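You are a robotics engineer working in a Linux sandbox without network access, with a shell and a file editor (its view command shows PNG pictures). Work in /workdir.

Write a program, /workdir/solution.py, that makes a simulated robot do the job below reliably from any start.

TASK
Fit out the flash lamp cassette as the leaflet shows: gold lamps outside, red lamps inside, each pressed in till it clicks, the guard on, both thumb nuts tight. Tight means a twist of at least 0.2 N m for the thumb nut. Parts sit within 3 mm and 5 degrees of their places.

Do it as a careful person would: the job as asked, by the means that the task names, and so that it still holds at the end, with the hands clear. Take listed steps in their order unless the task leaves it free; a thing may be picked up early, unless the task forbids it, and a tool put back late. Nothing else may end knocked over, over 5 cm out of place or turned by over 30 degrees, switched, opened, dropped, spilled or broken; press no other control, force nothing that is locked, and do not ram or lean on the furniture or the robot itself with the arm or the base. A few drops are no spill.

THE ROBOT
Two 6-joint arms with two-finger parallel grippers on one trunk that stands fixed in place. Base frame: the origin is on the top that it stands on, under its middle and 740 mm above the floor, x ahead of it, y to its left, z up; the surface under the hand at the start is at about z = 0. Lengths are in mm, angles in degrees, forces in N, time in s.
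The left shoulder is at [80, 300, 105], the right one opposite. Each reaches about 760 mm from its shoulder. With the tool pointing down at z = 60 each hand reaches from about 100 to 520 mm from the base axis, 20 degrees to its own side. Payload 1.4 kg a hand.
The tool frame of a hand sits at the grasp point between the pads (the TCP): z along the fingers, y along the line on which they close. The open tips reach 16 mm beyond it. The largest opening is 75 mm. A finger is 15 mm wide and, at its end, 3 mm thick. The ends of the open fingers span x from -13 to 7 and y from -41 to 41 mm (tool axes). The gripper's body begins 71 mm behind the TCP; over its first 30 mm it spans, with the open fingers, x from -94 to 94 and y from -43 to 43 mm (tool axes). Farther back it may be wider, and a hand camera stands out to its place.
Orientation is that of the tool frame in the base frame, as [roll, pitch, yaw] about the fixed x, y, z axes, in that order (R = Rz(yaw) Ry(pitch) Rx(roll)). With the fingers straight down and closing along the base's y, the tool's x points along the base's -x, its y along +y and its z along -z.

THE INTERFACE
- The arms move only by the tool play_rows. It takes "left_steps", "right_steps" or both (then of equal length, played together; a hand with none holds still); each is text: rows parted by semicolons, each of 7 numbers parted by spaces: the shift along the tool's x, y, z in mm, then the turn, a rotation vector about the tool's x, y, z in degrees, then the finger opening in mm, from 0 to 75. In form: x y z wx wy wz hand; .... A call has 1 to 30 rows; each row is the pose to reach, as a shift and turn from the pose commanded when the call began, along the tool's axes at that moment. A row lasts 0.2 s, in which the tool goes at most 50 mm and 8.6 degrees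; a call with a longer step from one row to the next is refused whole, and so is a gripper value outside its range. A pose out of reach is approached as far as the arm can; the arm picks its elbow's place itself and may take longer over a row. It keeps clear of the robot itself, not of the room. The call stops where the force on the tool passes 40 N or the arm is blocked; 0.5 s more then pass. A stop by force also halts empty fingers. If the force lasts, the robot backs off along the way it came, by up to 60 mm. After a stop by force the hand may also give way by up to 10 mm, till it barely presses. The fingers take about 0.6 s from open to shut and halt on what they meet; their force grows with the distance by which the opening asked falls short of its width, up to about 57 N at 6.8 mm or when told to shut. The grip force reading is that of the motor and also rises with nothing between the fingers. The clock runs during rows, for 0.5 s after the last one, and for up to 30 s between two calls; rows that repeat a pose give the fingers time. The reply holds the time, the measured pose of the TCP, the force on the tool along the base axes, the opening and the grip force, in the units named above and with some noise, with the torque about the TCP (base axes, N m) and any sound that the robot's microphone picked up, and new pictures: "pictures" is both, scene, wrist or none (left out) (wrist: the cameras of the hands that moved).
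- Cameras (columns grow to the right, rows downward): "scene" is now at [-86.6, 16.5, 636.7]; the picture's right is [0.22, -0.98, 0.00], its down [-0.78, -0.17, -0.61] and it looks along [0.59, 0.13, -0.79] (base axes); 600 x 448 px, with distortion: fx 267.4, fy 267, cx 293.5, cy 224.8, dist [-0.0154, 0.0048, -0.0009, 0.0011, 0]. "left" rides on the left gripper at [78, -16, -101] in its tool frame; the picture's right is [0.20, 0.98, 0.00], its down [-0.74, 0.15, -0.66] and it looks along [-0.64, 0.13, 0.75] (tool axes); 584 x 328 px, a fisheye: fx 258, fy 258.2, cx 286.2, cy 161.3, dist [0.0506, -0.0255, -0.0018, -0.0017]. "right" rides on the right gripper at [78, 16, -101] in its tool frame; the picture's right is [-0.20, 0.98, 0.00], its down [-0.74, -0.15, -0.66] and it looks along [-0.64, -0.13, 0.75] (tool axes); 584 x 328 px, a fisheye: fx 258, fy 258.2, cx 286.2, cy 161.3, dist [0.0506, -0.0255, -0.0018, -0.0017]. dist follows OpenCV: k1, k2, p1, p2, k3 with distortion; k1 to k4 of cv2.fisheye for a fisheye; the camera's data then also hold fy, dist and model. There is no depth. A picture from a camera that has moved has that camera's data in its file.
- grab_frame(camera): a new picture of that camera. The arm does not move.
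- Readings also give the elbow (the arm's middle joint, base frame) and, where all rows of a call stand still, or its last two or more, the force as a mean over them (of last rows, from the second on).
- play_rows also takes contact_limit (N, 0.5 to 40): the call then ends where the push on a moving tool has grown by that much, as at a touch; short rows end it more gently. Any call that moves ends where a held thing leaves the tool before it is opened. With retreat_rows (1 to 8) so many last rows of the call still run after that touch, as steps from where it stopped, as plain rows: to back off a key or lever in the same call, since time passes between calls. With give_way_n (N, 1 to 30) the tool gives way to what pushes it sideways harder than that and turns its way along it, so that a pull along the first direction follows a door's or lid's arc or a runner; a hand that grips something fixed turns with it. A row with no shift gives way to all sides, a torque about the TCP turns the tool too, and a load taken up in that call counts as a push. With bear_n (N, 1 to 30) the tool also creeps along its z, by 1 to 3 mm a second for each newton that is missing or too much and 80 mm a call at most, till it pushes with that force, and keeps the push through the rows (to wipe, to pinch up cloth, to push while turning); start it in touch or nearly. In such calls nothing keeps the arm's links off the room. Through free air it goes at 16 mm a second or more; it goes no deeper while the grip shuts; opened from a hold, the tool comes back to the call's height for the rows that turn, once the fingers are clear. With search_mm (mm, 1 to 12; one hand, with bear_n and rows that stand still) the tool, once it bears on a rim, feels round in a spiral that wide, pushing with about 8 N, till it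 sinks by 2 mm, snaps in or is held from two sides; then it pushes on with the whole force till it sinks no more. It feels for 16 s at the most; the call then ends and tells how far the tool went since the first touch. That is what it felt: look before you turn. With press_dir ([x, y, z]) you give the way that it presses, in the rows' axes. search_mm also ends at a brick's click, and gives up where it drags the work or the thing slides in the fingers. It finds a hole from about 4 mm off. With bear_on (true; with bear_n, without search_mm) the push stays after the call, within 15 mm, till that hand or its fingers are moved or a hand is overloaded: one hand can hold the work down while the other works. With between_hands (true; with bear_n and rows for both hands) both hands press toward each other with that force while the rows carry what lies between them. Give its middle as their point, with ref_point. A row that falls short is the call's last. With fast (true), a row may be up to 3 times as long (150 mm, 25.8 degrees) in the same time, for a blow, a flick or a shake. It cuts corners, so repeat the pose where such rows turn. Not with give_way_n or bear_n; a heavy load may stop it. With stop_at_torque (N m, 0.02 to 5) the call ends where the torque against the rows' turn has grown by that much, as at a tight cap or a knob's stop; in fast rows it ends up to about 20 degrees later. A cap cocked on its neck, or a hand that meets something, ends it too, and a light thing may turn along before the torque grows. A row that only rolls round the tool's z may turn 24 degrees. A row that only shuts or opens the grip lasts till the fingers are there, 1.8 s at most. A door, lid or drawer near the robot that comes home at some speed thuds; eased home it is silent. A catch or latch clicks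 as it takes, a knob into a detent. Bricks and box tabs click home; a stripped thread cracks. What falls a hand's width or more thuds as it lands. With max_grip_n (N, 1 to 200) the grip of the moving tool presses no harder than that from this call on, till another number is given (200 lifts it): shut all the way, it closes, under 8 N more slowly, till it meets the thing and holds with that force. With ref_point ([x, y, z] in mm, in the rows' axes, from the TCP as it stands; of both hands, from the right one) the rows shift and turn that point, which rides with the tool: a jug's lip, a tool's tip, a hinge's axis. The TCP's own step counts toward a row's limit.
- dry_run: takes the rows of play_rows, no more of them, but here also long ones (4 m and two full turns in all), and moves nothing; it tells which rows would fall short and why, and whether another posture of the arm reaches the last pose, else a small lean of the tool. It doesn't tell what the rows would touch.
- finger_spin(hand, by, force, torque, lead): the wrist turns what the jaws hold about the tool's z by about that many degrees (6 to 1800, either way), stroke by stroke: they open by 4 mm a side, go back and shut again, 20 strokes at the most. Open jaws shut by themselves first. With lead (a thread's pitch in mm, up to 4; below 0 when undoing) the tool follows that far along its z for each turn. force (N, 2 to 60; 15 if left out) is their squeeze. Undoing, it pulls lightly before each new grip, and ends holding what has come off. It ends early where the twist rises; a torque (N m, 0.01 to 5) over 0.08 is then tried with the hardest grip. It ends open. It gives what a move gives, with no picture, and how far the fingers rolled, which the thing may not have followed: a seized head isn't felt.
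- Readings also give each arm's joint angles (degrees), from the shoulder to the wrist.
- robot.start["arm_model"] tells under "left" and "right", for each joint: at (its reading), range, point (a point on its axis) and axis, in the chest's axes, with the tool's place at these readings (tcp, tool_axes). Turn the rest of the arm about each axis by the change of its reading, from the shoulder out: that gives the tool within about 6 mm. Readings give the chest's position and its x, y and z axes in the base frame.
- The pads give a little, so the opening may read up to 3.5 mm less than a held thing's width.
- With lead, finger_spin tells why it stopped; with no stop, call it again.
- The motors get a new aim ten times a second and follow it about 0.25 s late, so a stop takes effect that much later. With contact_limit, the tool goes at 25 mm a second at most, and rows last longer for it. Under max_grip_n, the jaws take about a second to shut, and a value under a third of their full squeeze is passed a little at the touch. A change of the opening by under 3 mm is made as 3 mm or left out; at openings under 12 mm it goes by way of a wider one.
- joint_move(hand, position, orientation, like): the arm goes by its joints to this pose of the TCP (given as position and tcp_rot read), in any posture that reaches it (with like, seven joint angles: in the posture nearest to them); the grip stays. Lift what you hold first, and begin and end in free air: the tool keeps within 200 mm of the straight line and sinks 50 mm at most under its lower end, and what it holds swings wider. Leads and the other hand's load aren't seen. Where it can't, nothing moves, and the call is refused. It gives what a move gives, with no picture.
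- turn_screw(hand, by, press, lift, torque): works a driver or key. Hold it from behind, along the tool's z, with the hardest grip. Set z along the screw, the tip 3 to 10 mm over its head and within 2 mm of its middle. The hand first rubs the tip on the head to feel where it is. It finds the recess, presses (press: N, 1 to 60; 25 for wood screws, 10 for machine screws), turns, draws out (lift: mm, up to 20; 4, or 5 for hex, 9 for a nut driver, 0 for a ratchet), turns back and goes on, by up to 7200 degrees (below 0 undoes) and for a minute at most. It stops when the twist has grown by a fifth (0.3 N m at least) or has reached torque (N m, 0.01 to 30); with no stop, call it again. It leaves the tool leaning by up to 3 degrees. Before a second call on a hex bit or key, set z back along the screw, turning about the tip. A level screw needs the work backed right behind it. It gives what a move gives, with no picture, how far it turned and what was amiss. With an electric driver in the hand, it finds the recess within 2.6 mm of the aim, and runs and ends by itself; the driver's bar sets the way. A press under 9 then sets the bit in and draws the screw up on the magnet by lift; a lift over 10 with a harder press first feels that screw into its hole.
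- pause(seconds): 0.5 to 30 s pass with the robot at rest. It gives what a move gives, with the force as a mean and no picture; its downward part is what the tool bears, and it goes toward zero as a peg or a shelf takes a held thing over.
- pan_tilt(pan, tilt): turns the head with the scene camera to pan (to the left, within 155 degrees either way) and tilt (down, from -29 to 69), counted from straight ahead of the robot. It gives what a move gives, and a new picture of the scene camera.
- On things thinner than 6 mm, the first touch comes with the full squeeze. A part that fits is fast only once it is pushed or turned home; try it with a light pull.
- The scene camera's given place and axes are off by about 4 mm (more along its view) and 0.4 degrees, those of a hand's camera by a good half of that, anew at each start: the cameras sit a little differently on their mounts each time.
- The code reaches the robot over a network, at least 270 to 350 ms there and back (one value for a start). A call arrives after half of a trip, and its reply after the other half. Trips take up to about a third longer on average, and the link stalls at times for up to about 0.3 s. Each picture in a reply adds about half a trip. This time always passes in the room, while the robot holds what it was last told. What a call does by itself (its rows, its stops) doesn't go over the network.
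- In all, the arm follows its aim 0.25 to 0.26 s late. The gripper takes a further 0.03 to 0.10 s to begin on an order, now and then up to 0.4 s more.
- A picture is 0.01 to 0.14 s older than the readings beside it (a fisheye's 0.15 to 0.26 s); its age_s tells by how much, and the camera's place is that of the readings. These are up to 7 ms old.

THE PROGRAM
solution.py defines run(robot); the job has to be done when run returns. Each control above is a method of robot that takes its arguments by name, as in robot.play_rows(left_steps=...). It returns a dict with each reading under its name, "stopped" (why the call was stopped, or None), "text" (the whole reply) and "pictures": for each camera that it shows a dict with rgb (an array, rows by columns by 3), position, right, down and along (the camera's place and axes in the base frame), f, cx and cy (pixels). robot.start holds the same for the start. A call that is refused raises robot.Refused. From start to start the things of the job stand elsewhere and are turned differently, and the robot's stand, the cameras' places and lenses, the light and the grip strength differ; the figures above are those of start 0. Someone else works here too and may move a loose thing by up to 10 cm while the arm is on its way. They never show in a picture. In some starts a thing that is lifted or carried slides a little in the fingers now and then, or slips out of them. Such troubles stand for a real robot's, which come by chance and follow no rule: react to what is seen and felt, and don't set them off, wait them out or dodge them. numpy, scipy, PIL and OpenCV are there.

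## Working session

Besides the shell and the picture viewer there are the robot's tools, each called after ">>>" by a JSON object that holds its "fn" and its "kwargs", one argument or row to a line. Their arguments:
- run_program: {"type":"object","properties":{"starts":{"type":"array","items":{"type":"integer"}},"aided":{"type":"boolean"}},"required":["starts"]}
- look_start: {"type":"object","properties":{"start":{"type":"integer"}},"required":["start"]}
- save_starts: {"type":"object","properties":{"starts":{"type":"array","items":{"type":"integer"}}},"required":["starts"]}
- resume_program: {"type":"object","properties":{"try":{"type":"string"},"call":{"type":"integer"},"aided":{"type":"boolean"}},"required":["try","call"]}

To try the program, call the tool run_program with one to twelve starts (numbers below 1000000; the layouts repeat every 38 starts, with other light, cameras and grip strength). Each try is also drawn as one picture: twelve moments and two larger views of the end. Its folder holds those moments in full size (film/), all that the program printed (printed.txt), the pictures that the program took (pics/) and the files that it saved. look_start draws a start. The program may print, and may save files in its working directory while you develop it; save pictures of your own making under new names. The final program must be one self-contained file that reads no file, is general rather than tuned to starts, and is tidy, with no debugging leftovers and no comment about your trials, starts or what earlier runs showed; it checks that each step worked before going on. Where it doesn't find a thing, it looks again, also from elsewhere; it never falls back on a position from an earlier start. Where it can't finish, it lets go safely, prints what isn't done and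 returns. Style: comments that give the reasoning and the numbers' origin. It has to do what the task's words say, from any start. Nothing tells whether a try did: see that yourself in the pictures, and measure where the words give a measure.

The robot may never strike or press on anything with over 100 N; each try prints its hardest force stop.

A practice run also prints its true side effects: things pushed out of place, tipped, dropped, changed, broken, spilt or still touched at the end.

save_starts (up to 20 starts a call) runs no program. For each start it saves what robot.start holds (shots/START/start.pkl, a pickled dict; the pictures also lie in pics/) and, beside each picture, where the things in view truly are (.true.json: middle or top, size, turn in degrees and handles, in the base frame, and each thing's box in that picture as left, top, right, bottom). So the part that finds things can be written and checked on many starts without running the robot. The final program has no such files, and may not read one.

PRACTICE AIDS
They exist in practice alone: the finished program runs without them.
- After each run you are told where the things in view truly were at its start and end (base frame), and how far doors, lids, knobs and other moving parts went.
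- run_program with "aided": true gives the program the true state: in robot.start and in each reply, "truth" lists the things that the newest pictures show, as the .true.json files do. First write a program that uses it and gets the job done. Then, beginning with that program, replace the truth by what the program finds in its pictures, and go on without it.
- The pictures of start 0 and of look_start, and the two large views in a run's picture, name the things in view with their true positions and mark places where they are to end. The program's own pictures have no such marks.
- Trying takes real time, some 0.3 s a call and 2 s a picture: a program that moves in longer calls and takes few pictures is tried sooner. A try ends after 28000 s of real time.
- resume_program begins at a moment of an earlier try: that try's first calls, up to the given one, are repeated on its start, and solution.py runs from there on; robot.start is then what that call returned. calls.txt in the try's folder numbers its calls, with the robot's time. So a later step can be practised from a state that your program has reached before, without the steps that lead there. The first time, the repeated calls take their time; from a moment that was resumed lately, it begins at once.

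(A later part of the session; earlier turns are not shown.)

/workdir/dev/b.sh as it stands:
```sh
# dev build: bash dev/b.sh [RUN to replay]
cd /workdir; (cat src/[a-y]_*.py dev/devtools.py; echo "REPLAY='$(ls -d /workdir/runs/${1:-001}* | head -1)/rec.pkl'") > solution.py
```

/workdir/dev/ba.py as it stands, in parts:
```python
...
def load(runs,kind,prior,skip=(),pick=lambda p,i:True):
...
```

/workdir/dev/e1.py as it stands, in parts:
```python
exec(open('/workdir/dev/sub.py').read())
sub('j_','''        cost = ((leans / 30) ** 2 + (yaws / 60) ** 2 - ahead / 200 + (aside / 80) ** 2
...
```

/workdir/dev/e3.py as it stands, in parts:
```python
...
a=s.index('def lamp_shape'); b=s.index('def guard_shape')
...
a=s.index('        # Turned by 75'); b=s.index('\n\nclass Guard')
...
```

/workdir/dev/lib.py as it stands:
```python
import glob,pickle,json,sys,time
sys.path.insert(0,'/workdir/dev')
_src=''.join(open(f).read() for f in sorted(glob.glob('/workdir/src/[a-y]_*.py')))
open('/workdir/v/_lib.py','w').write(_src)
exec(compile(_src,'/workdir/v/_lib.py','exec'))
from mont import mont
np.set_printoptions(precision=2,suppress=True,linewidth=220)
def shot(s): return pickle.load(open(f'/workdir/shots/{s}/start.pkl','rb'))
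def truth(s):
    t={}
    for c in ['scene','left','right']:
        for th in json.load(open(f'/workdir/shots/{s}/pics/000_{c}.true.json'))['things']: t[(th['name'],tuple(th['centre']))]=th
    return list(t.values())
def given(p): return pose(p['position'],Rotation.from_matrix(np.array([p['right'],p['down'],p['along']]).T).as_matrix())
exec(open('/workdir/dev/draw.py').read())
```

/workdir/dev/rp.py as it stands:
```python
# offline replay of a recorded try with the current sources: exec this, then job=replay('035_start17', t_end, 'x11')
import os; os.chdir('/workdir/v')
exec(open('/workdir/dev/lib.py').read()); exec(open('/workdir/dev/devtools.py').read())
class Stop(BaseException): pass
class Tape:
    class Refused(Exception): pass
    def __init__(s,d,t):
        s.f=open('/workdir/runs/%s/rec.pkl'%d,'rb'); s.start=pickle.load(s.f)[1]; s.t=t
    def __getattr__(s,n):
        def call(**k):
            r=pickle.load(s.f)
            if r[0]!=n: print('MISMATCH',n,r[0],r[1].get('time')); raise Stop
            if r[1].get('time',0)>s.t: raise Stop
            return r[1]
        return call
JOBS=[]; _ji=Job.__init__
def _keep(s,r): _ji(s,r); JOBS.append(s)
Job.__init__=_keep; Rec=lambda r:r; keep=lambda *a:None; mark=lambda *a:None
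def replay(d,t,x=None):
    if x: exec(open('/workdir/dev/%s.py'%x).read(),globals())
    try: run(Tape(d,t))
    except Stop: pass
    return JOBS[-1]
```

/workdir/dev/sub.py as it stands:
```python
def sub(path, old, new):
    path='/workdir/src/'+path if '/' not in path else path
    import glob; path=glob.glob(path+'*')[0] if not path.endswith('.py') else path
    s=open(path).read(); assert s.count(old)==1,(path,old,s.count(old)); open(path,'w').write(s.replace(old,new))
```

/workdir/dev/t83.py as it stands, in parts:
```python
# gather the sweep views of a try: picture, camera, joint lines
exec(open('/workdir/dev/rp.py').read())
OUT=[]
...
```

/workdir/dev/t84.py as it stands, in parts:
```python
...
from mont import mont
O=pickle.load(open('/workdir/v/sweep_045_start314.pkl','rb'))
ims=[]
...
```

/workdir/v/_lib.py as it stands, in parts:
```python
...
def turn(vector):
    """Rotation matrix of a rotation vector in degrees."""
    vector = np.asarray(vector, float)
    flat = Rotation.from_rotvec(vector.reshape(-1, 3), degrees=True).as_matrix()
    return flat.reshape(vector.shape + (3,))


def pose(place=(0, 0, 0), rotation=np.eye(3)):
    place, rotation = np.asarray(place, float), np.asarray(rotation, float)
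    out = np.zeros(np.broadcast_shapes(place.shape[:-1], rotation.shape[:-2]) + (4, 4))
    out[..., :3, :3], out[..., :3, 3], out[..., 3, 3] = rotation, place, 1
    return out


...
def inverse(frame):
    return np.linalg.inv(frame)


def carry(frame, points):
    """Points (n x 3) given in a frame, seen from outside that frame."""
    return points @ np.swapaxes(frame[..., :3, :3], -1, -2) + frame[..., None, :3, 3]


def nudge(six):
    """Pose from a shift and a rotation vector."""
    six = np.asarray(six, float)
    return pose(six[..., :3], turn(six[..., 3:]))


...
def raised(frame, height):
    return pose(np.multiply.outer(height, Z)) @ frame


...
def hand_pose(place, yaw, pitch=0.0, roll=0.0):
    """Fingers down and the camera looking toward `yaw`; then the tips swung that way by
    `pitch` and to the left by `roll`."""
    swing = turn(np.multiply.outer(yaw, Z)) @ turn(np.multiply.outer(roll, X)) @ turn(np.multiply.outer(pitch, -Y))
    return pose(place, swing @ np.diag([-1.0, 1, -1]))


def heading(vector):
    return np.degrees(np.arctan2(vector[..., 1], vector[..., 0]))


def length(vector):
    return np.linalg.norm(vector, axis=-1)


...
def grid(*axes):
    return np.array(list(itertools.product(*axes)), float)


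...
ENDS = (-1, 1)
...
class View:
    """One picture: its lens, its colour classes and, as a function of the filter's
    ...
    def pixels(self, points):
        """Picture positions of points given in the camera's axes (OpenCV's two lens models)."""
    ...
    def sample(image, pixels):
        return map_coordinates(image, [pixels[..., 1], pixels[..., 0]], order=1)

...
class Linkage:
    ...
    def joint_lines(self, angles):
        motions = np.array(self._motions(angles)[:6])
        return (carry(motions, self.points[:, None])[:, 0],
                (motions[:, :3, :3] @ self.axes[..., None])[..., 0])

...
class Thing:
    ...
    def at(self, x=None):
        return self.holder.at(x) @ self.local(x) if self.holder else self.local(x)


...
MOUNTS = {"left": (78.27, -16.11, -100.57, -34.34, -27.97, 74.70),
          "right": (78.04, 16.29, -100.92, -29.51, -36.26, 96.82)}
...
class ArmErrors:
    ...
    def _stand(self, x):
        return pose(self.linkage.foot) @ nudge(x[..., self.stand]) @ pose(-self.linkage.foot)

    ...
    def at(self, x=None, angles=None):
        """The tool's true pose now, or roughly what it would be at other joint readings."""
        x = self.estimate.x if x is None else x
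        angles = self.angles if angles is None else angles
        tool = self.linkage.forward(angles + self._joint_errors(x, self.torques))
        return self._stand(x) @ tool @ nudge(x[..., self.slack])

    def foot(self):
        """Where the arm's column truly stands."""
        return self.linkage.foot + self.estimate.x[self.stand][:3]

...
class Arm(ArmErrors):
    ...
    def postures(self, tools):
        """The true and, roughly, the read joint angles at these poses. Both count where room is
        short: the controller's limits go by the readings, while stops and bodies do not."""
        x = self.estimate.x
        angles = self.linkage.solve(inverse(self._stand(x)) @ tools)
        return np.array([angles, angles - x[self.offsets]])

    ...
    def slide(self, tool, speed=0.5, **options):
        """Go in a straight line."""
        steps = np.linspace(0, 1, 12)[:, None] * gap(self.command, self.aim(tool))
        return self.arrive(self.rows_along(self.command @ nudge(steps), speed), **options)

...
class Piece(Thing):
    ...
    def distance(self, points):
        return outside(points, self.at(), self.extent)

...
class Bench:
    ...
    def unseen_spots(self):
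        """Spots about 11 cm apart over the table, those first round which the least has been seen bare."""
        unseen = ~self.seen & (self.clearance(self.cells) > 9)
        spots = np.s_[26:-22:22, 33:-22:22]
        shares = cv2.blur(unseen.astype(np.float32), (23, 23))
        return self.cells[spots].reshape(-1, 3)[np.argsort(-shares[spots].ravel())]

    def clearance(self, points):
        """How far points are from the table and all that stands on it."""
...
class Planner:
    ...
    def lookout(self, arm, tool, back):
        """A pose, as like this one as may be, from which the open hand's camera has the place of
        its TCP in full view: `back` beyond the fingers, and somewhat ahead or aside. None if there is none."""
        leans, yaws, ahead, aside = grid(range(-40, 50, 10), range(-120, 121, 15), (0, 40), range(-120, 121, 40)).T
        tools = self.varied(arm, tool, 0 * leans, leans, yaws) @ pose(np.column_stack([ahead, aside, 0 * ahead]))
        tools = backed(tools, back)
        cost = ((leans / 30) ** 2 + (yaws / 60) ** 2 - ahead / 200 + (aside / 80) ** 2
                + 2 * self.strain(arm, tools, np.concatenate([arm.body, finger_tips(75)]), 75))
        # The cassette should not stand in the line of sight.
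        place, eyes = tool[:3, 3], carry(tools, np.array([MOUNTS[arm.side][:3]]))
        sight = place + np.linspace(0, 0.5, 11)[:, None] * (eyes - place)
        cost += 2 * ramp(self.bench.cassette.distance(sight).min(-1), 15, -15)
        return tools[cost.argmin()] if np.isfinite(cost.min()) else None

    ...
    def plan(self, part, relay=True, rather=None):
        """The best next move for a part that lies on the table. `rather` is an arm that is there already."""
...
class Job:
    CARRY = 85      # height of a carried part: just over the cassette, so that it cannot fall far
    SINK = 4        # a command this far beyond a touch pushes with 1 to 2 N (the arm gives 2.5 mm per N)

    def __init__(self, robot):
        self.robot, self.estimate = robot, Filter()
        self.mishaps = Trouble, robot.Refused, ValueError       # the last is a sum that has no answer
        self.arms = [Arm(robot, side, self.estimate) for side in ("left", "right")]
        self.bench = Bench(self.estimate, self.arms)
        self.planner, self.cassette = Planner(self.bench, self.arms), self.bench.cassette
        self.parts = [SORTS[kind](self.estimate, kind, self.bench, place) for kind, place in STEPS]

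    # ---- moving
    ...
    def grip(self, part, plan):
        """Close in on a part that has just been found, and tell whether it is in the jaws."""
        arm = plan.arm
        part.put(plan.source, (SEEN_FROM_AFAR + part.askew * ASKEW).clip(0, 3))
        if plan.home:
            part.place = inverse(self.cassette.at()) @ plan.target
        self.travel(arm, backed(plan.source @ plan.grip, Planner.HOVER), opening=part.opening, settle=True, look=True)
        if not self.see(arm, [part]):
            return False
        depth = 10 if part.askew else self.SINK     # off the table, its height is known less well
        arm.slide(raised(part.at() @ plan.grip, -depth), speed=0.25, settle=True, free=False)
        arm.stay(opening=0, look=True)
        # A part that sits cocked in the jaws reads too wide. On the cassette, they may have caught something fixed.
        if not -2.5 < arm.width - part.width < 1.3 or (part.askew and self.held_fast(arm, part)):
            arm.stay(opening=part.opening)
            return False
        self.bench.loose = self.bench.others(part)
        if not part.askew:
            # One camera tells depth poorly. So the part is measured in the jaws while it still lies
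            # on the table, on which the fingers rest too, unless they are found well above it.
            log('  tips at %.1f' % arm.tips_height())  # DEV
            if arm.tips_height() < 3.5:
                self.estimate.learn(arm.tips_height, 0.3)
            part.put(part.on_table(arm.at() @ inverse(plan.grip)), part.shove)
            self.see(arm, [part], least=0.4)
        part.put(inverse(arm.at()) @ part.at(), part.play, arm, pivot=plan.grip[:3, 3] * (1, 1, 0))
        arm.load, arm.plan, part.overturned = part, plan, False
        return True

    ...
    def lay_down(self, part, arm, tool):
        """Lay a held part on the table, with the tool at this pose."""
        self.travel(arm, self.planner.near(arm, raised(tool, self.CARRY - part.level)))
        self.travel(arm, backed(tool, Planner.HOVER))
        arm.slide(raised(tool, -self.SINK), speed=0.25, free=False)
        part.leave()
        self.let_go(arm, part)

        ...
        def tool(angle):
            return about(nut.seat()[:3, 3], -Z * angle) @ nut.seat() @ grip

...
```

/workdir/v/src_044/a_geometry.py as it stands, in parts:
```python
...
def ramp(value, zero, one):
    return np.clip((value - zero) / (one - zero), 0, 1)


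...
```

View /workdir/v/a.png

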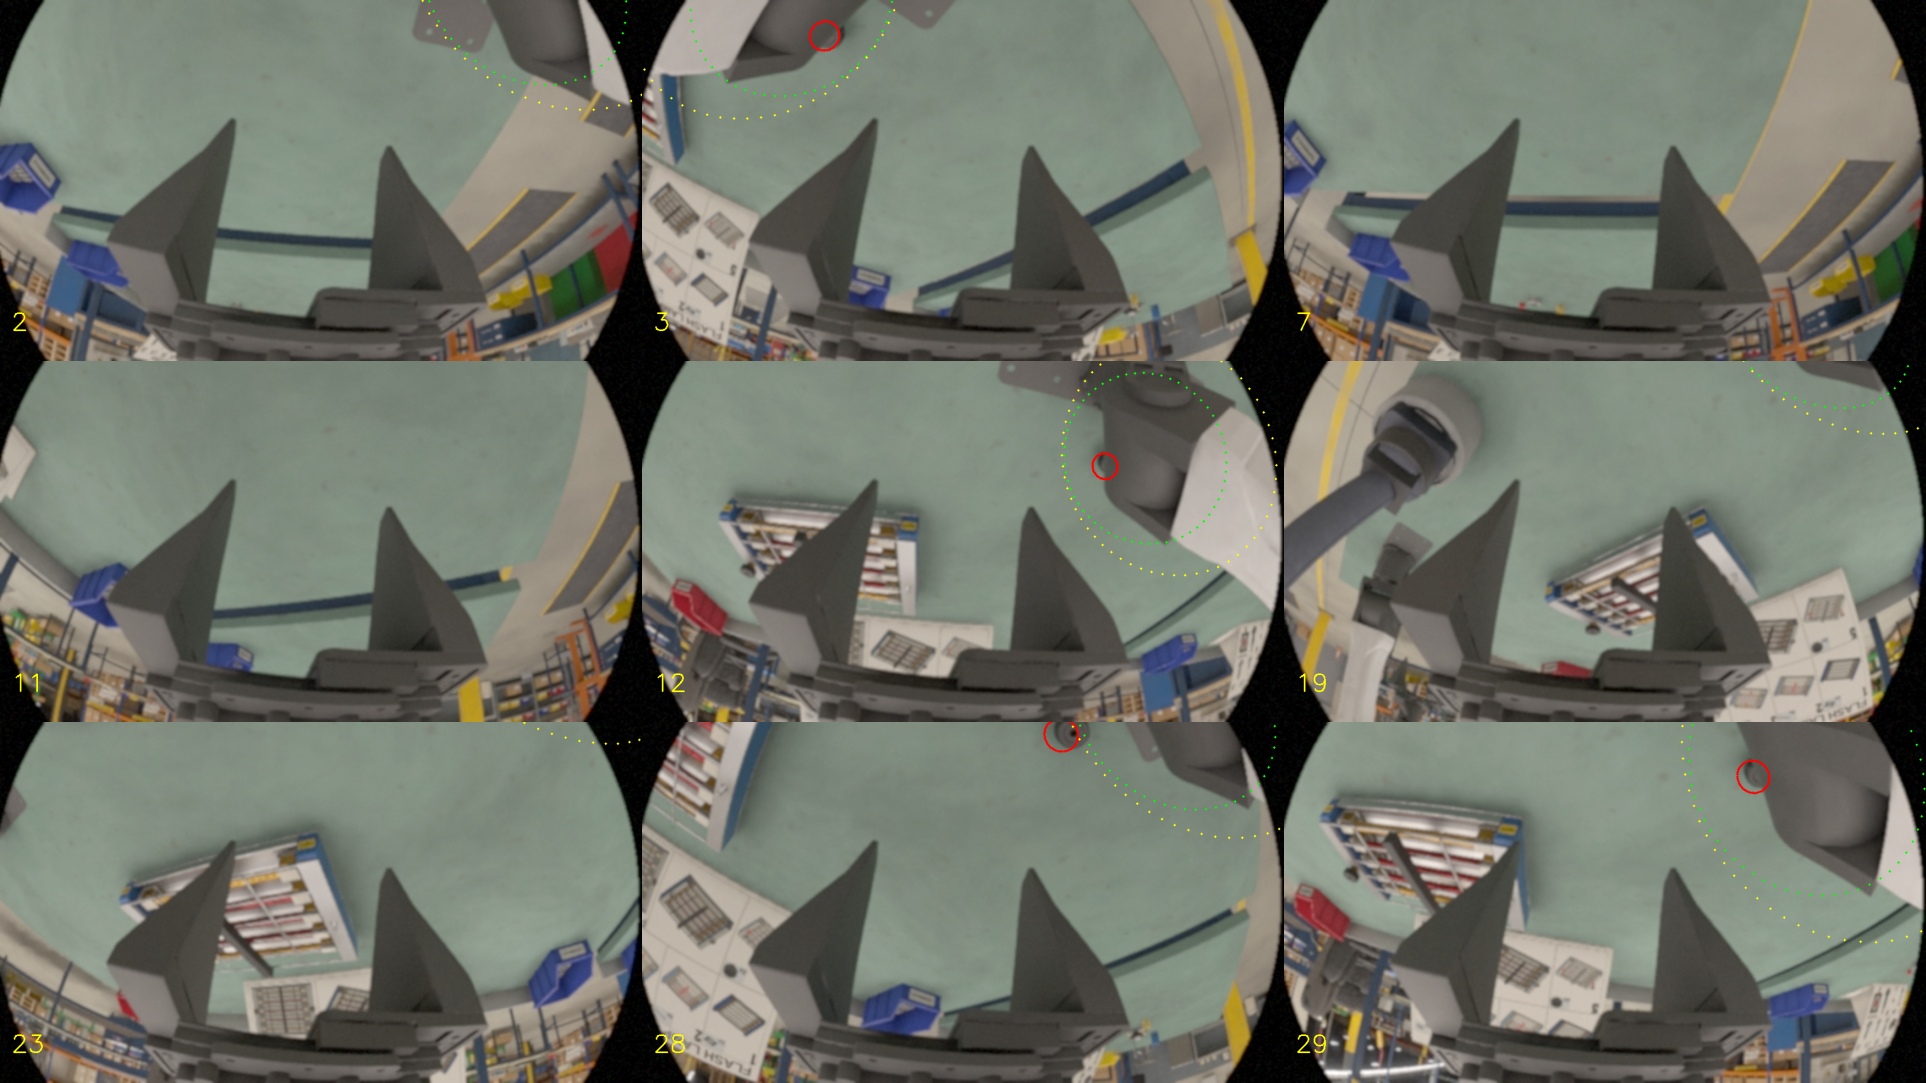

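```bash
cd /workdir && cat > dev/t85.py <<'E'
# coverage of the sweep near the left column
exec(open('/workdir/dev/rp.py').read())
def log(*a): pass
job=replay('045_start314',60)
exec(os.environ.get('PATCH',''))
O=pickle.load(open('/workdir/v/sweep_045_start314.pkl','rb'))
ims=[]
for arm in job.arms:
    o=[o for o in O if o['side']==arm.side][0]
    fing=[(f.shape,inverse(nudge(MOUNTS[arm.side]))@pose(Y*e*37.5)) for f,e in zip(arm.fingers,ENDS)]
    v=View(o['pic'],lambda x:o['cam'],None,fing)
    xs,ys=np.arange(60,300,5),np.arange(-200,200,5)+arm.linkage.foot[1]
    cells=grid(xs,ys,[9]); count=np.zeros(len(cells))
    for spot in job.bench.unseen_spots():
        if length(spot-arm.linkage.foot)>300 or min(job.arms,key=lambda a:length(spot-a.linkage.foot)) is not arm: continue
        T=job.planner.lookout(arm,hand_pose(spot,heading(spot-arm.linkage.foot),10),140)
        if T is None: print(spot,'none'); continue
        cam=T@nudge(MOUNTS[arm.side]); eye=cam[:3,3]
        ang=arm.postures(T)[0]; pts,_=arm.linkage.joint_lines(ang); pts=carry(arm._stand(job.estimate.x),pts)
        ok=np.ones(len(cells),bool)
        for d in grid((-18,18),(-18,18),[0]):
            ok&=v.sample(v.usable,v.pixels(carry(inverse(cam),cells+d)))>.5
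        line=cells[:,None]+np.linspace(0,1,40)[:,None]*(eye-cells)[:,None]
        ok&=length(line-pts[1]).min(1)>55
        ok&=length(line-arm.foot()-(0,0,30)).min(1)>50
        for s in np.linspace(.1,1,10): ok&=length(line-(pts[1]+s*(pts[2]-pts[1]))).min(1)>40
        ok&=length(cells-eye)<330
        count+=ok
        print(arm.side,spot,'eye',eye.round(),'z',T[:3,2].round(2),ang.round(),ok.sum())
    im=np.zeros((len(cells),3),np.uint8); im[:]=np.array([(0,0,255),(0,200,255),(0,200,0),(0,120,0)])[count.clip(max=3).astype(int)]
    im[length((cells-arm.foot())[:,:2])<61]=90
    ims.append(cv2.resize(im.reshape(len(xs),len(ys),3)[::-1,::-1],None,fx=6,fy=6,interpolation=0))
cv2.imwrite('/workdir/v/%s.png'%sys.argv[1],np.hstack(ims))
E
export OMP_NUM_THREADS=1; time python3 dev/t85.py c0
```

```text
left [130.  35.  10.] eye [ 74. 184. 226.] z [ 0.  -0.2 -1. ] [ 75. -13. 112.  72.  89.  -0.] 530
left [130. 145.  10.] eye [ 11. 201. 233.] z [ 0.1 -0.1 -1. ] [ 79. -24. 117.  78.  94.  28.] 989
left [130. 585.  10.] eye [108. 427. 226.] z [ 0.   0.2 -1. ] [-76.  -8. 108.  71.  91.  -0.] 20
left [130. 475.  10.] eye [167. 311. 226.] z [ 0.   0.2 -1. ] [-50. -26. 121.  78.  96.  33.] 995
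left [240. 475.  10.] eye [173. 331. 226.] z [ 0.1  0.1 -1. ] [-41. -17. 115.  73.  94.  18.] 806
left [240. 255.  10.] eye [ 48. 205. 199.] z [ 0.3 -0.  -0.9] [ 41. -41. 129.  76. 100.  41.] 1158
left [240. 365.  10.] eye [142. 228. 226.] z [ 0.1  0.1 -1. ] [ -2. -26. 120.  78.  95.  33.] 1230
left [350. 255.  10.] eye [191. 263. 226.] z [ 0.2 -0.  -1. ] [  8.  -8. 109.  71.  89.  -0.] 582
left [350. 365.  10.] eye [199. 315. 226.] z [ 0.2  0.  -1. ] [-13.  -8. 108.  70.  90.  -0.] 385
left [130. 365.  10.] eye [ -5. 366. 233.] z [ 0.1  0.1 -1. ] [-80. -31. 121.  85.  83. -51.] 721
left [130. 255.  10.] eye [  7. 165. 233.] z [ 0.2 -0.  -1. ] [ 65. -31. 121.  86.  98.  62.] 1033
left [240. 145.  10.] eye [ 90. 199. 226.] z [ 0.2 -0.1 -1. ] [ 44. -20. 117.  74.  92.  18.] 1414
right [ 130. -515.   10.] eye [ 109. -397.  234.] z [ 0.1 -0.2 -1. ] [-70. -14. 111.  73.  91.   2.] 312
right [ 130. -185.   10.] eye [   5. -226.  234.] z [ 0.1  0.1 -1. ] [ 73. -30. 120.  81.  94.  29.] 922
right [130. -75.  10.] eye [  32. -200.  227.] z [ 0.1  0.1 -1. ] [ 75. -20. 117.  74.  92.  17.] 1022
right [ 240. -515.   10.] eye [ 151. -383.  227.] z [ 0.1 -0.1 -1. ] [-49. -11. 110.  71.  91.   1.] 394
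right [ 240. -185.   10.] eye [ 122. -205.  234.] z [ 0.2  0.1 -1. ] [ 32. -16. 113.  74.  92.  15.] 1162
right [ 240. -295.   10.] eye [  64. -205.  199.] z [ 0.3 -0.  -0.9] [ 29. -41. 129.  76. 101.  42.] 1186
right [ 240. -405.   10.] eye [ 168. -309.  234.] z [ 0.1 -0.1 -1. ] [-29. -17. 113.  75.  93.  16.] 978
right [ 350. -295.   10.] eye [ 192. -281.  227.] z [ 0.2  0.  -1. ] [  1.  -8. 108.  71.  90.   0.] 584
right [ 130. -405.   10.] eye [ 145. -275.  234.] z [ 0.1 -0.2 -1. ] [-37. -31. 121.  82.  96.  34.] 1177
right [ 130. -295.   10.] eye [  83. -121.  234.] z [ 0.2 -0.1 -1. ] [ 44. -23. 117.  83.  99.  70.] 1316
right [240. -75.  10.] eye [ 129. -188.  227.] z [ 0.1  0.1 -1. ] [ 50.  -9. 109.  71.  89.  -1.] 464
real	0m12.133s
user	0m12.015s
sys	0m0.125s
```

View /workdir/v/c0.png

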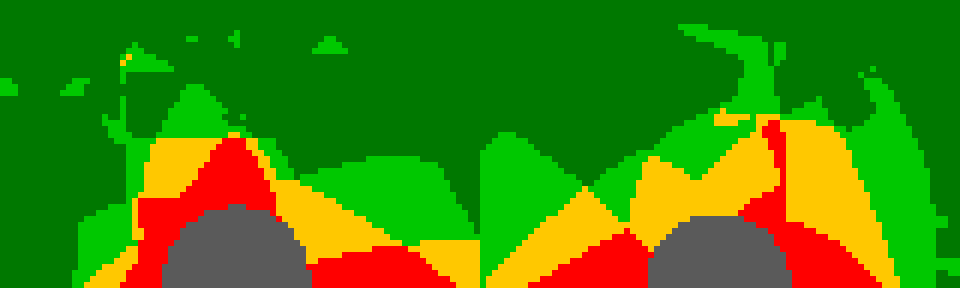

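```bash
cd /workdir && cat > v/e.py <<'E'
exec(open('/workdir/dev/sub.py').read())
sub('j_','''        # The cassette should not stand in the line of sight.
        place, eyes = tool[:3, 3], carry(tools, np.array([MOUNTS[arm.side][:3]]))
        sight = place + np.linspace(0, 0.5, 11)[:, None] * (eyes - place)
        cost += 2 * ramp(self.bench.cassette.distance(sight).min(-1), 15, -15)
''','''        # Neither the cassette nor the arm's shoulder, which swings out 70 mm, should be in the line of sight.
        place, eyes = tool[:3, 3], carry(tools, np.array([MOUNTS[arm.side][:3]]))
        sight = place + np.linspace(0, 0.7, 15)[:, None] * (eyes - place)
        shoulder = arm.foot() + arm.linkage.shoulder[1] * Z
        cost += 2 * ramp(np.minimum(self.bench.cassette.distance(sight), length(sight - shoulder) - 70).min(-1), 15, -15)
''')
E
python3 v/e.py; export OMP_NUM_THREADS=1; python3 dev/t85.py c1 | grep -E "130|255|295"; grep -n "def ramp" -A4 src/a_geometry.py
```

```text
left [130.  35.  10.] eye [ 74. 184. 226.] z [ 0.  -0.2 -1. ] [ 75. -13. 112.  72.  89.  -0.] 530
left [130. 145.  10.] eye [ 11. 201. 233.] z [ 0.1 -0.1 -1. ] [ 79. -24. 117.  78.  94.  28.] 989
left [130. 585.  10.] eye [108. 427. 226.] z [ 0.   0.2 -1. ] [-76.  -8. 108.  71.  91.  -0.] 20
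left [130. 475.  10.] eye [167. 311. 226.] z [ 0.   0.2 -1. ] [-50. -26. 121.  78.  96.  33.] 995
left [240. 255.  10.] eye [ 48. 205. 199.] z [ 0.3 -0.  -0.9] [ 41. -41. 129.  76. 100.  41.] 1158
left [350. 255.  10.] eye [191. 263. 226.] z [ 0.2 -0.  -1. ] [  8.  -8. 109.  71.  89.  -0.] 582
left [130. 365.  10.] eye [187. 223. 233.] z [ 0.1  0.2 -1. ] [-13. -28. 120.  84.  99.  59.] 1156
left [130. 255.  10.] eye [ 40. 143. 239.] z [ 0.   0.1 -1. ] [ 56. -19. 116.  86.  93.  53.] 1202
right [ 130. -515.   10.] eye [ 109. -397.  234.] z [ 0.1 -0.2 -1. ] [-70. -14. 111.  73.  91.   2.] 312
right [ 130. -185.   10.] eye [   5. -226.  234.] z [ 0.1  0.1 -1. ] [ 73. -30. 120.  81.  94.  29.] 922
right [130. -75.  10.] eye [  32. -200.  227.] z [ 0.1  0.1 -1. ] [ 75. -20. 117.  74.  92.  17.] 1022
right [ 240. -295.   10.] eye [  64. -205.  199.] z [ 0.3 -0.  -0.9] [ 29. -41. 129.  76. 101.  42.] 1186
right [ 350. -295.   10.] eye [ 192. -281.  227.] z [ 0.2  0.  -1. ] [  1.  -8. 108.  71.  90.   0.] 584
right [ 130. -405.   10.] eye [ 145. -275.  234.] z [ 0.1 -0.2 -1. ] [-37. -31. 121.  82.  96.  34.] 1177
right [ 130. -295.   10.] eye [  83. -121.  234.] z [ 0.2 -0.1 -1. ] [ 44. -23. 117.  83.  99.  70.] 1316
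110:def ramp(value, zero, one):
111-    return np.clip((value - zero) / (one - zero), 0, 1)
112-
113-
114-def grid(*axes):
```

View /workdir/v/c1.png

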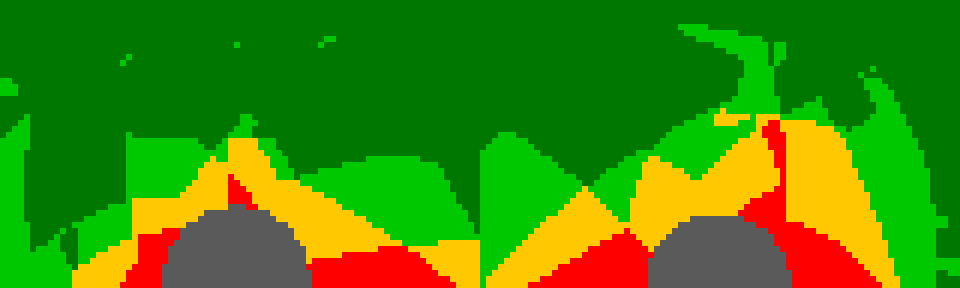

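```bash
cd /workdir && cat > v/e.py <<'E'
exec(open('/workdir/dev/sub.py').read())
sub('i_','''        """Spots about 11 cm apart over the table, those first round which the least has been seen bare."""
        unseen = ~self.seen & (self.clearance(self.cells) > 9)
        spots = np.s_[26:-22:22, 33:-22:22]
        shares = cv2.blur(unseen.astype(np.float32), (23, 23))
        return self.cells[spots].reshape(-1, 3)[np.argsort(-shares[spots].ravel())]
''','''        """Spots 11 cm apart over the table, and some more round the arms' columns, which hide much.
        Those come first round which the least has been seen bare."""
        ring = turn(np.outer((-75, -25, 25, 75), Z)) @ (75, 0, 10)
        spots = np.concatenate([*self.cells[26:-22:22, 33:-22:22], *(arm.foot() + ring for arm in self.arms)])
        unseen = ~self.seen & (self.clearance(self.cells) > 9)
        shares = cv2.blur(unseen.astype(np.float32), (23, 23))
        return spots[np.argsort(-map_coordinates(shares, ((spots[:, :2] - self.LOW) / self.CELL).T, order=0))]
''')
E
python3 v/e.py; export OMP_NUM_THREADS=1; python3 dev/t85.py c1 
```

```text
left [130.  35.  10.] eye [ 74. 184. 226.] z [ 0.  -0.2 -1. ] [ 75. -13. 112.  72.  89.  -0.] 530
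left [130. 145.  10.] eye [ 11. 201. 233.] z [ 0.1 -0.1 -1. ] [ 79. -24. 117.  78.  94.  28.] 989
left [130. 585.  10.] eye [108. 427. 226.] z [ 0.   0.2 -1. ] [-76.  -8. 108.  71.  91.  -0.] 20
left [130. 475.  10.] eye [167. 311. 226.] z [ 0.   0.2 -1. ] [-50. -26. 121.  78.  96.  33.] 995
left [240. 475.  10.] eye [173. 331. 226.] z [ 0.1  0.1 -1. ] [-41. -17. 115.  73.  94.  18.] 806
left [240. 255.  10.] eye [ 48. 205. 199.] z [ 0.3 -0.  -0.9] [ 41. -41. 129.  76. 100.  41.] 1158
left [240. 365.  10.] eye [142. 228. 226.] z [ 0.1  0.1 -1. ] [ -2. -26. 120.  78.  95.  33.] 1230
left [350. 255.  10.] eye [191. 263. 226.] z [ 0.2 -0.  -1. ] [  8.  -8. 109.  71.  89.  -0.] 582
left [350. 365.  10.] eye [199. 315. 226.] z [ 0.2  0.  -1. ] [-13.  -8. 108.  70.  90.  -0.] 385
left [130. 365.  10.] eye [187. 223. 233.] z [ 0.1  0.2 -1. ] [-13. -28. 120.  84.  99.  59.] 1156
left [130. 255.  10.] eye [ 40. 143. 239.] z [ 0.   0.1 -1. ] [ 56. -19. 116.  86.  93.  53.] 1202
left [ 84.  372.5  10.2] eye [242. 284. 233.] z [-0.   0.2 -1. ] [-32. -23. 117.  83. 100.  70.] 1222
left [132.5 268.4  10.2] eye [ 30. 120. 233.] z [ 0.2  0.  -1. ] [ 63. -23. 117.  83.  98.  69.] 1159
left [132.5 331.8  10.2] eye [172. 155. 233.] z [ 0.1  0.1 -1. ] [ 15. -23. 117.  83.  99.  69.] 1129
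left [ 84.  227.7  10.2] eye [-95. 205. 233.] z [ 0.1 -0.1 -1. ] [112. -24. 116.  83.  99.  70.] 476
left [240. 145.  10.] eye [ 90. 199. 226.] z [ 0.2 -0.1 -1. ] [ 44. -20. 117.  74.  92.  18.] 1414
right [ 130. -515.   10.] eye [ 109. -397.  234.] z [ 0.1 -0.2 -1. ] [-70. -14. 111.  73.  91.   2.] 312
right [ 130. -185.   10.] eye [   5. -226.  234.] z [ 0.1  0.1 -1. ] [ 73. -30. 120.  81.  94.  29.] 922
right [130. -75.  10.] eye [  32. -200.  227.] z [ 0.1  0.1 -1. ] [ 75. -20. 117.  74.  92.  17.] 1022
right [ 240. -515.   10.] eye [ 151. -383.  227.] z [ 0.1 -0.1 -1. ] [-49. -11. 110.  71.  91.   1.] 394
right [ 240. -185.   10.] eye [ 122. -205.  234.] z [ 0.2  0.1 -1. ] [ 32. -16. 113.  74.  92.  15.] 1162
right [ 240. -295.   10.] eye [  64. -205.  199.] z [ 0.3 -0.  -0.9] [ 29. -41. 129.  76. 101.  42.] 1186
right [ 240. -405.   10.] eye [ 168. -309.  234.] z [ 0.1 -0.1 -1. ] [-29. -17. 113.  75.  93.  16.] 978
right [ 350. -295.   10.] eye [ 192. -281.  227.] z [ 0.2  0.  -1. ] [  1.  -8. 108.  71.  90.   0.] 584
right [ 130. -405.   10.] eye [ 145. -275.  234.] z [ 0.1 -0.2 -1. ] [-37. -31. 121.  82.  96.  34.] 1177
right [  77.8 -373.6   10.1] eye [ 242. -298.  234.] z [-0.1 -0.2 -1. ] [-34. -22. 116.  83. 100.  72.] 1213
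right [ 126.4 -332.9   10.1] eye [ 174. -158.  234.] z [ 0.1 -0.1 -1. ] [ 14. -22. 116.  83.  99.  70.] 1160
right [  77.8 -228.7   10.1] eye [-103. -220.  234.] z [ 0.1  0.1 -1. ] [115. -25. 117.  83.  99.  69.] 386
right [ 126.4 -269.5   10.1] eye [  21. -123.  234.] z [ 0.2 -0.  -1. ] [ 64. -23. 117.  83.  98.  69.] 1137
right [ 130. -295.   10.] eye [  83. -121.  234.] z [ 0.2 -0.1 -1. ] [ 44. -23. 117.  83.  99.  70.] 1316
right [240. -75.  10.] eye [ 129. -188.  227.] z [ 0.1  0.1 -1. ] [ 50.  -9. 109.  71.  89.  -1.] 464
```

View /workdir/v/c1.png

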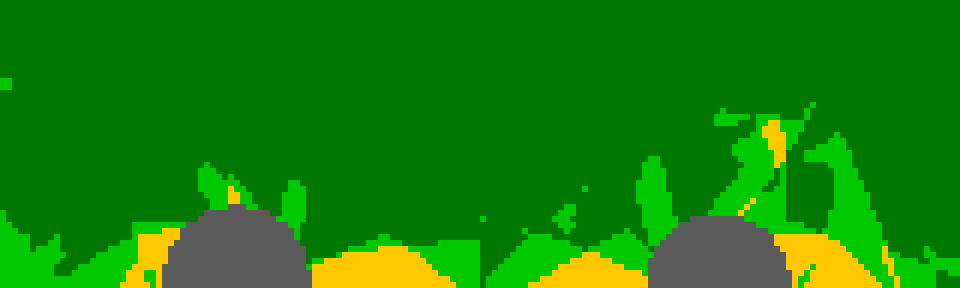

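```bash
cd /workdir && sed -i 's/np.outer((-75, -25, 25, 75), Z)/np.outer((-50, -15, 15, 50), Z)/' src/i_bench.py; export OMP_NUM_THREADS=1; python3 dev/t85.py c1 | grep -E "10\.[0-9]\]"
```

```text
left [112.8 357.6  10.2] eye [220. 212. 233.] z [ 0.   0.2 -1. ] [ -8. -23. 117.  83.  99.  69.] 1212
left [112.8 242.7  10.2] eye [-41. 148. 233.] z [ 0.2 -0.1 -1. ] [ 87. -23. 117.  83.  98.  70.] 886
left [137.  280.7  10.2] eye [ 60. 117. 233.] z [ 0.2  0.1 -1. ] [ 53. -23. 117.  83.  98.  69.] 1251
left [137.  319.5  10.2] eye [147. 139. 233.] z [ 0.1  0.1 -1. ] [ 25. -23. 117.  83.  99.  69.] 1169
right [ 106.6 -358.6   10.1] eye [ 224. -221.  234.] z [ 0.  -0.2 -1. ] [-10. -22. 116.  83.  99.  71.] 1234
right [ 130.9 -281.8   10.1] eye [  53. -119.  234.] z [ 0.2 -0.1 -1. ] [ 54. -23. 117.  83.  98.  69.] 1223
right [ 130.9 -320.6   10.1] eye [ 147. -141.  234.] z [ 0.1 -0.1 -1. ] [ 24. -22. 117.  83.  99.  70.] 1201
right [ 106.6 -243.7   10.1] eye [ -52. -158.  234.] z [ 0.2  0.1 -1. ] [ 89. -24. 117.  83.  98.  69.] 783
```

View /workdir/v/c1.png

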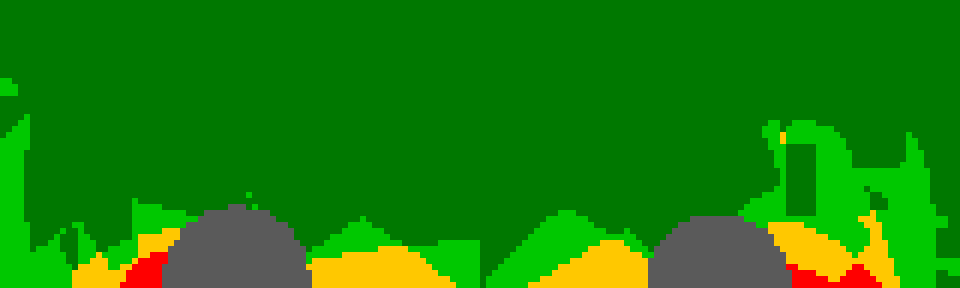

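```bash
cd /workdir && sed -n 820,875p runs/045_start314/log.txt | cut -c1-210; echo; grep -n -B14 -A6 "passed its limit" runs/042_start238/log.txt | cut -c1-200 | head -60
```

```text
spot [240. 365.  10.]
  pic 182 sweep  | 
  [1139.5] l 11 [175.4 360.4 102.1] F [ 0.1 -1.   0.2] w 75.0 g 0 tw 0.03    
hints nut 1.00
find nut 1.00 shape 0 34
  pic 183 find nut 1.00/34 | nut [139 329   9]/161/0 err [-9.6 -0.4 -0. ]
  [1142.1] l  3 [175.  359.8 102.1] F [1.1 0.1 0.2] w 43.9 g 0 tw -0.01    
  refused row 5 of 5 + 1 spare 5 [130.9 333.7  18.1] [-3.7]
  refused row 5 of 5 + 1 spare 5 [130.9 333.7  17.8] [-2.4]
  refused row 5 of 5 + 1 spare 5 [131.8 333.3  17.8] [3.9]
PLAN nut left RELAY cost 4.1 {'_pitch': -40.0} [129.4 328.6] -> [280. 200.] 0
  [1151.5] l 16 [140.9 343.3  40.5] F [ 0.   0.2 -0.1] w 43.9 g 0 tw -0.01    
  pic 184 see nut 1.00/47 | nut [139 329   9]/161/0 err [-9.9 -0.3 -0. ]
  [1155.3] l 14 [133.2 333.5  21.1] F [0.8 1.4 4.6] w 43.9 g 0 tw 0.03    
  [1156.9] l  3 [133.  333.1  21.1] F [0.9 2.1 5.4] w 25.4 g 54 tw 0.06    
  tips at 3.6
  pic 185 see nut 0.87/31 | nut [139 328   9]/161/0 err [-9.3  0.7  0. ]
  [1158.9] l  5 [143.  345.4  37.7] F [-0.1 -1.3 -0.7] w 25.4 g 54 tw 0.03    
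  [1160.7] l  5 [169.2 360.7  97.1] F [ 0.2  0.7 -1.7] w 25.4 g 54 tw 0.03    
  [1163.7] l 11 [279.1 204.7 106.8] F [2.4 2.7 0.8] w 25.2 g 54 tw 0.02    
  [1165.5] l  5 [273.1 219.6  41.1] F [ 0.3 -1.3  1.7] w 25.2 g 54 tw 0.01    
  [1167.2] l  6 [277.5 207.2  21.9] F [-0.3 -0.3  0.3] w 25.2 g 54 tw -0.02  stopped in row 5 (left hand): the force on the tool passed its limit at 40 N (the readings  
TROUBLE the left arm was stopped in row 5 (left hand): the force on the tool passed its limit at 40 N (the readings are from after the stop); the commanded pose is now the measured one
  [1170.4] l 12 [276.2 206.3  30.8] F [-0.1  0.2 -0.7] w 25.2 g 54 tw -0.03    
pull rise 9.1
  [1172.2] l  5 [268.5 220.6  47.7] F [ 0.5 -0.9 -1.8] w 25.2 g 54 tw -0.02    
  [1174.1] l  5 [268.4 221.4  94.8] F [ 0.1 -1.2 -1.8] w 25.2 g 54 tw -0.01    
  [1178.1] l 16 [196.4 273.7 107.4] F [-0.9  0.5 -1. ] w 25.2 g 54 tw 0.02    
  [1180.1] l  6 [179.9 280.   40.7] F [0.2 0.8 0.8] w 25.2 g 54 tw -0.00    
  [1182.1] l  6 [165.5 280.4  21.2] F [-0.5  0.8  4.8] w 25.2 g 54 tw 0.07    
  [1184.2] l  3 [165.5 280.7  21.6] F [0.  0.3 0.5] w 44.2 g 0 tw -0.01    
  [1186.0] l  5 [181.3 280.8  41.1] F [-2.2 -0.3 -0.1] w 44.2 g 0 tw -0.00    
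  [1187.8] l  5 [181.9 281.8  92.6] F [ 0.7 -0.4 -0.9] w 44.2 g 0 tw 0.01    
  [1190.4] l  9 [188.8 253.  107.8] F [ 1.7 -0.2  1.2] w 75.0 g 0 tw -0.00    
hints nut 1.00
find nut 1.00 shape 0 34
  pic 186 find nut 1.00/34 | nut [169 279   9]/105/0 err [-9.2  1.8 -0. ]
  [1193.2] l  3 [188.3 252.8 107.3] F [ 0.7 -0.8  0.2] w 43.9 g 0 tw 0.01    
PLAN nut left home cost 0.4 {'_pitch': -5.0} [159.8 280.8] -> [353.8 146.1] 190.0
  [1197.2] l 13 [158.8 279.8  41.5] F [ 0.3 -0.3  0. ] w 43.9 g 0 tw 0.02    
  pic 187 see nut 1.00/49 | nut [169 279   9]/105/0 err [-8.7  2.  -0.1]
  [1201.0] l 14 [159.4 279.2  17.5] F [0.8 0.  5.7] w 43.8 g 0 tw -0.02    
  [1202.6] l  3 [159.1 279.1  17.4] F [0.8 0.8 6.5] w 25.9 g 54 tw 0.03    
  tips at 0.4
  pic 188 see nut 0.97/31 | nut [169 279   9]/106/0 err [-8.5  1.3 -0. ]
  [1204.6] l  5 [159.9 280.5  40.6] F [-0.  -1.2 -1.8] w 25.7 g 54 tw 0.01    
  [1206.4] l  5 [160.1 280.6  93.2] F [-0.5 -0.3 -2. ] w 25.7 g 54 tw 0.02    
  [1209.0] l  9 [353.1 145.4 103.8] F [-2.6  1.8 -1.2] w 25.7 g 54 tw -0.02    
  pic 189 see cass 0.46/130 guar 0.93/198 nut 0.81/31 |  guar in cass [-0. -1. 50.] tilt 0 err [-0.1  1.3 -0.7] nut in cass [127.1  -0.4  96. ] tilt 0 err [ 0.2  1.  -1.4]
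  [1212.6] l 12 [354.2 143.6  83.8] F [-1.9  0.1  0. ] w 25.7 g 54 tw -0.01    
  pic 190 see cass 0.52/131 guar 0.90/193 nut 0.94/31 |  guar in cass [-0. -1. 50.] tilt 0 err [-0.1  1.3 -0.7] nut in cass [123.   -1.3  76. ] tilt 0 err [ 0.5  1.5 -1.1]
over [ 0.  0. 16.] [-1.5 -0.  15.9] in hand [-1.   0.  -0.3  0.2  0.6  0. ]
  [1216.2] l 12 [353.8 145.1  75.3] F [-0.8  0.3 -1.3] w 25.7 g 54 tw -0.04    
  pic 191 see cass 0.46/147 guar 0.85/200 nut 0.84/31 |  guar in cass [-0. -1. 50.] tilt 0 err [-0.1  1.2 -0.7] nut in cass [125.   -1.4  68. ] tilt 1 err [ 0.4  1.9 -1.3]
over [0. 0. 8.] [0.4 0.6 7.7] in hand [-1.1  0.  -0.4  0.2  0.6  0. ]
  [1219.8] l 12 [353.8 144.5  66.9] F [-0.8  0.   0. ] w 25.7 g 53 tw -0.05    

721-  [1083.3] l  3 [174.2 356.7 102.9] F [-0.1 -0.   0.4] w 44.1 g 0 tw 0.02    
722-  refused row 5 of 5 + 1 spare 5 [132.3 331.3  17.8] [1.8]
723-PLAN nut left RELAY cost 4.3 {'_pitch': -40.0} [130.2 326.5] -> [280. 220.] 0
724-  [1090.2] l 16 [140.8 343.5  36.4] F [ 0.2 -0.7  0.1] w 44.1 g 0 tw -0.03    
725-  pic 147 see nut 1.00/50 | nut [139 329   9]/161/0 err [-9.6 -2.3 -0. ]
726-  [1094.1] l 14 [134.4 334.1  21. ] F [ 1.9  3.1 10.7] w 43.7 g 0 tw -0.02    
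727-  [1095.8] l  3 [133.3 333.4  21.6] F [-0.2  2.4 10.5] w 25.0 g 54 tw 0.09    
728-  tips at 4.1
729-  pic 148 see nut 1.00/34 | nut [138 329  10]/161/0 err [-8.3 -1.3 -1. ]
730-  [1097.9] l  5 [141.4 345.8  39.9] F [ 0.7 -0.1 -1.6] w 25.0 g 54 tw 0.02    
731-  [1099.8] l  5 [167.5 361.7  94.9] F [ 0.2  1.  -0.8] w 25.0 g 54 tw -0.01    
732-  [1106.7] l 30 [277.9 166.4 111.2] F [ 0.3 -4.3  1.7] w 25.0 g 54 tw -0.05    
733-  [1108.4] l  4 [275.4 218.3 102.1] F [ 0.4 -2.3  0.7] w 25.0 g 54 tw -0.01    
734-  [1110.3] l  5 [263.3 208.1  37.3] F [1.  0.7 0.8] w 25.0 g 54 tw -0.03    
735:  [1112.1] l  6 [271.5 215.1  21.2] F [-1.   0.  -0.9] w 25.0 g 54 tw 0.01  stopped in row 5 (left hand): the force on the tool passed its limit at 40 N (the readings  
736:TROUBLE the left arm was stopped in row 5 (left hand): the force on the tool passed its limit at 40 N (the readings are from after the stop); the commanded pose is now the measured one
737-  [1115.4] l 12 [271.8 215.8  31.2] F [-0.3 -1.  -1.3] w 25.0 g 55 tw 0.01    
738-pull rise 10.1
739-  [1117.3] l  5 [258.2 210.3  47.3] F [ 0.8 -0.5 -1.8] w 25.0 g 54 tw -0.02    
740-  [1119.2] l  5 [255.9 211.   96.8] F [ 0.4  0.3 -2.3] w 25.0 g 54 tw -0.01    
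741-  [1125.3] l 26 [198.7 273.3 104.7] F [ 2.6 -0.6  0.5] w 25.0 g 54 tw 0.03    
742-  [1127.4] l  6 [179.1 278.4  36.8] F [-0.  -0.5  0.6] w 25.0 g 54 tw -0.01    
```

```bash
cd /workdir && cat > v/e.py <<'E'
exec(open('/workdir/dev/sub.py').read())
sub('k_','''    SINK = 4        # a command this far beyond a touch pushes with 1 to 2 N (the arm gives 2.5 mm per N)
''','''    SINK = 4        # a command this far beyond a touch pushes with 1 to 2 N (the arm gives 2.5 mm per N)
    GENTLY = 0.11   # the speed for meeting the table: 25 mm a second, as play_rows itself goes toward a touch
''')
sub('k_','''arm.slide(raised(part.at() @ plan.grip, -depth), speed=0.25, settle=True, free=False)''','''arm.slide(raised(part.at() @ plan.grip, -depth), self.GENTLY, settle=True, free=False)''')
sub('k_','''arm.slide(raised(tool, -self.SINK), speed=0.25, free=False)''','''arm.slide(raised(tool, -self.SINK), self.GENTLY, free=False)''')
sub('j_','''        shoulder = arm.foot() + arm.linkage.shoulder[1] * Z
        cost += 2 * ramp(np.minimum(self.bench.cassette.distance(sight), length(sight - shoulder) - 70).min(-1), 15, -15)
''','''        past_shoulder = length(sight - arm.foot() - arm.linkage.shoulder[1] * Z) - 70
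        cost += 2 * ramp(np.minimum(self.bench.cassette.distance(sight), past_shoulder).min(-1), 15, -15)
''')
E
python3 v/e.py; export OMP_NUM_THREADS=1; time timeout 570 python3 dev/fake2.py > v/fake.txt; grep -c " ok " v/fake.txt; grep -v " ok " v/fake.txt | head -5 | cut -c1-200; bash dev/b.sh 022
```

```text
38
real	3m3.552s
user	2m57.931s
sys	0m4.812s
```

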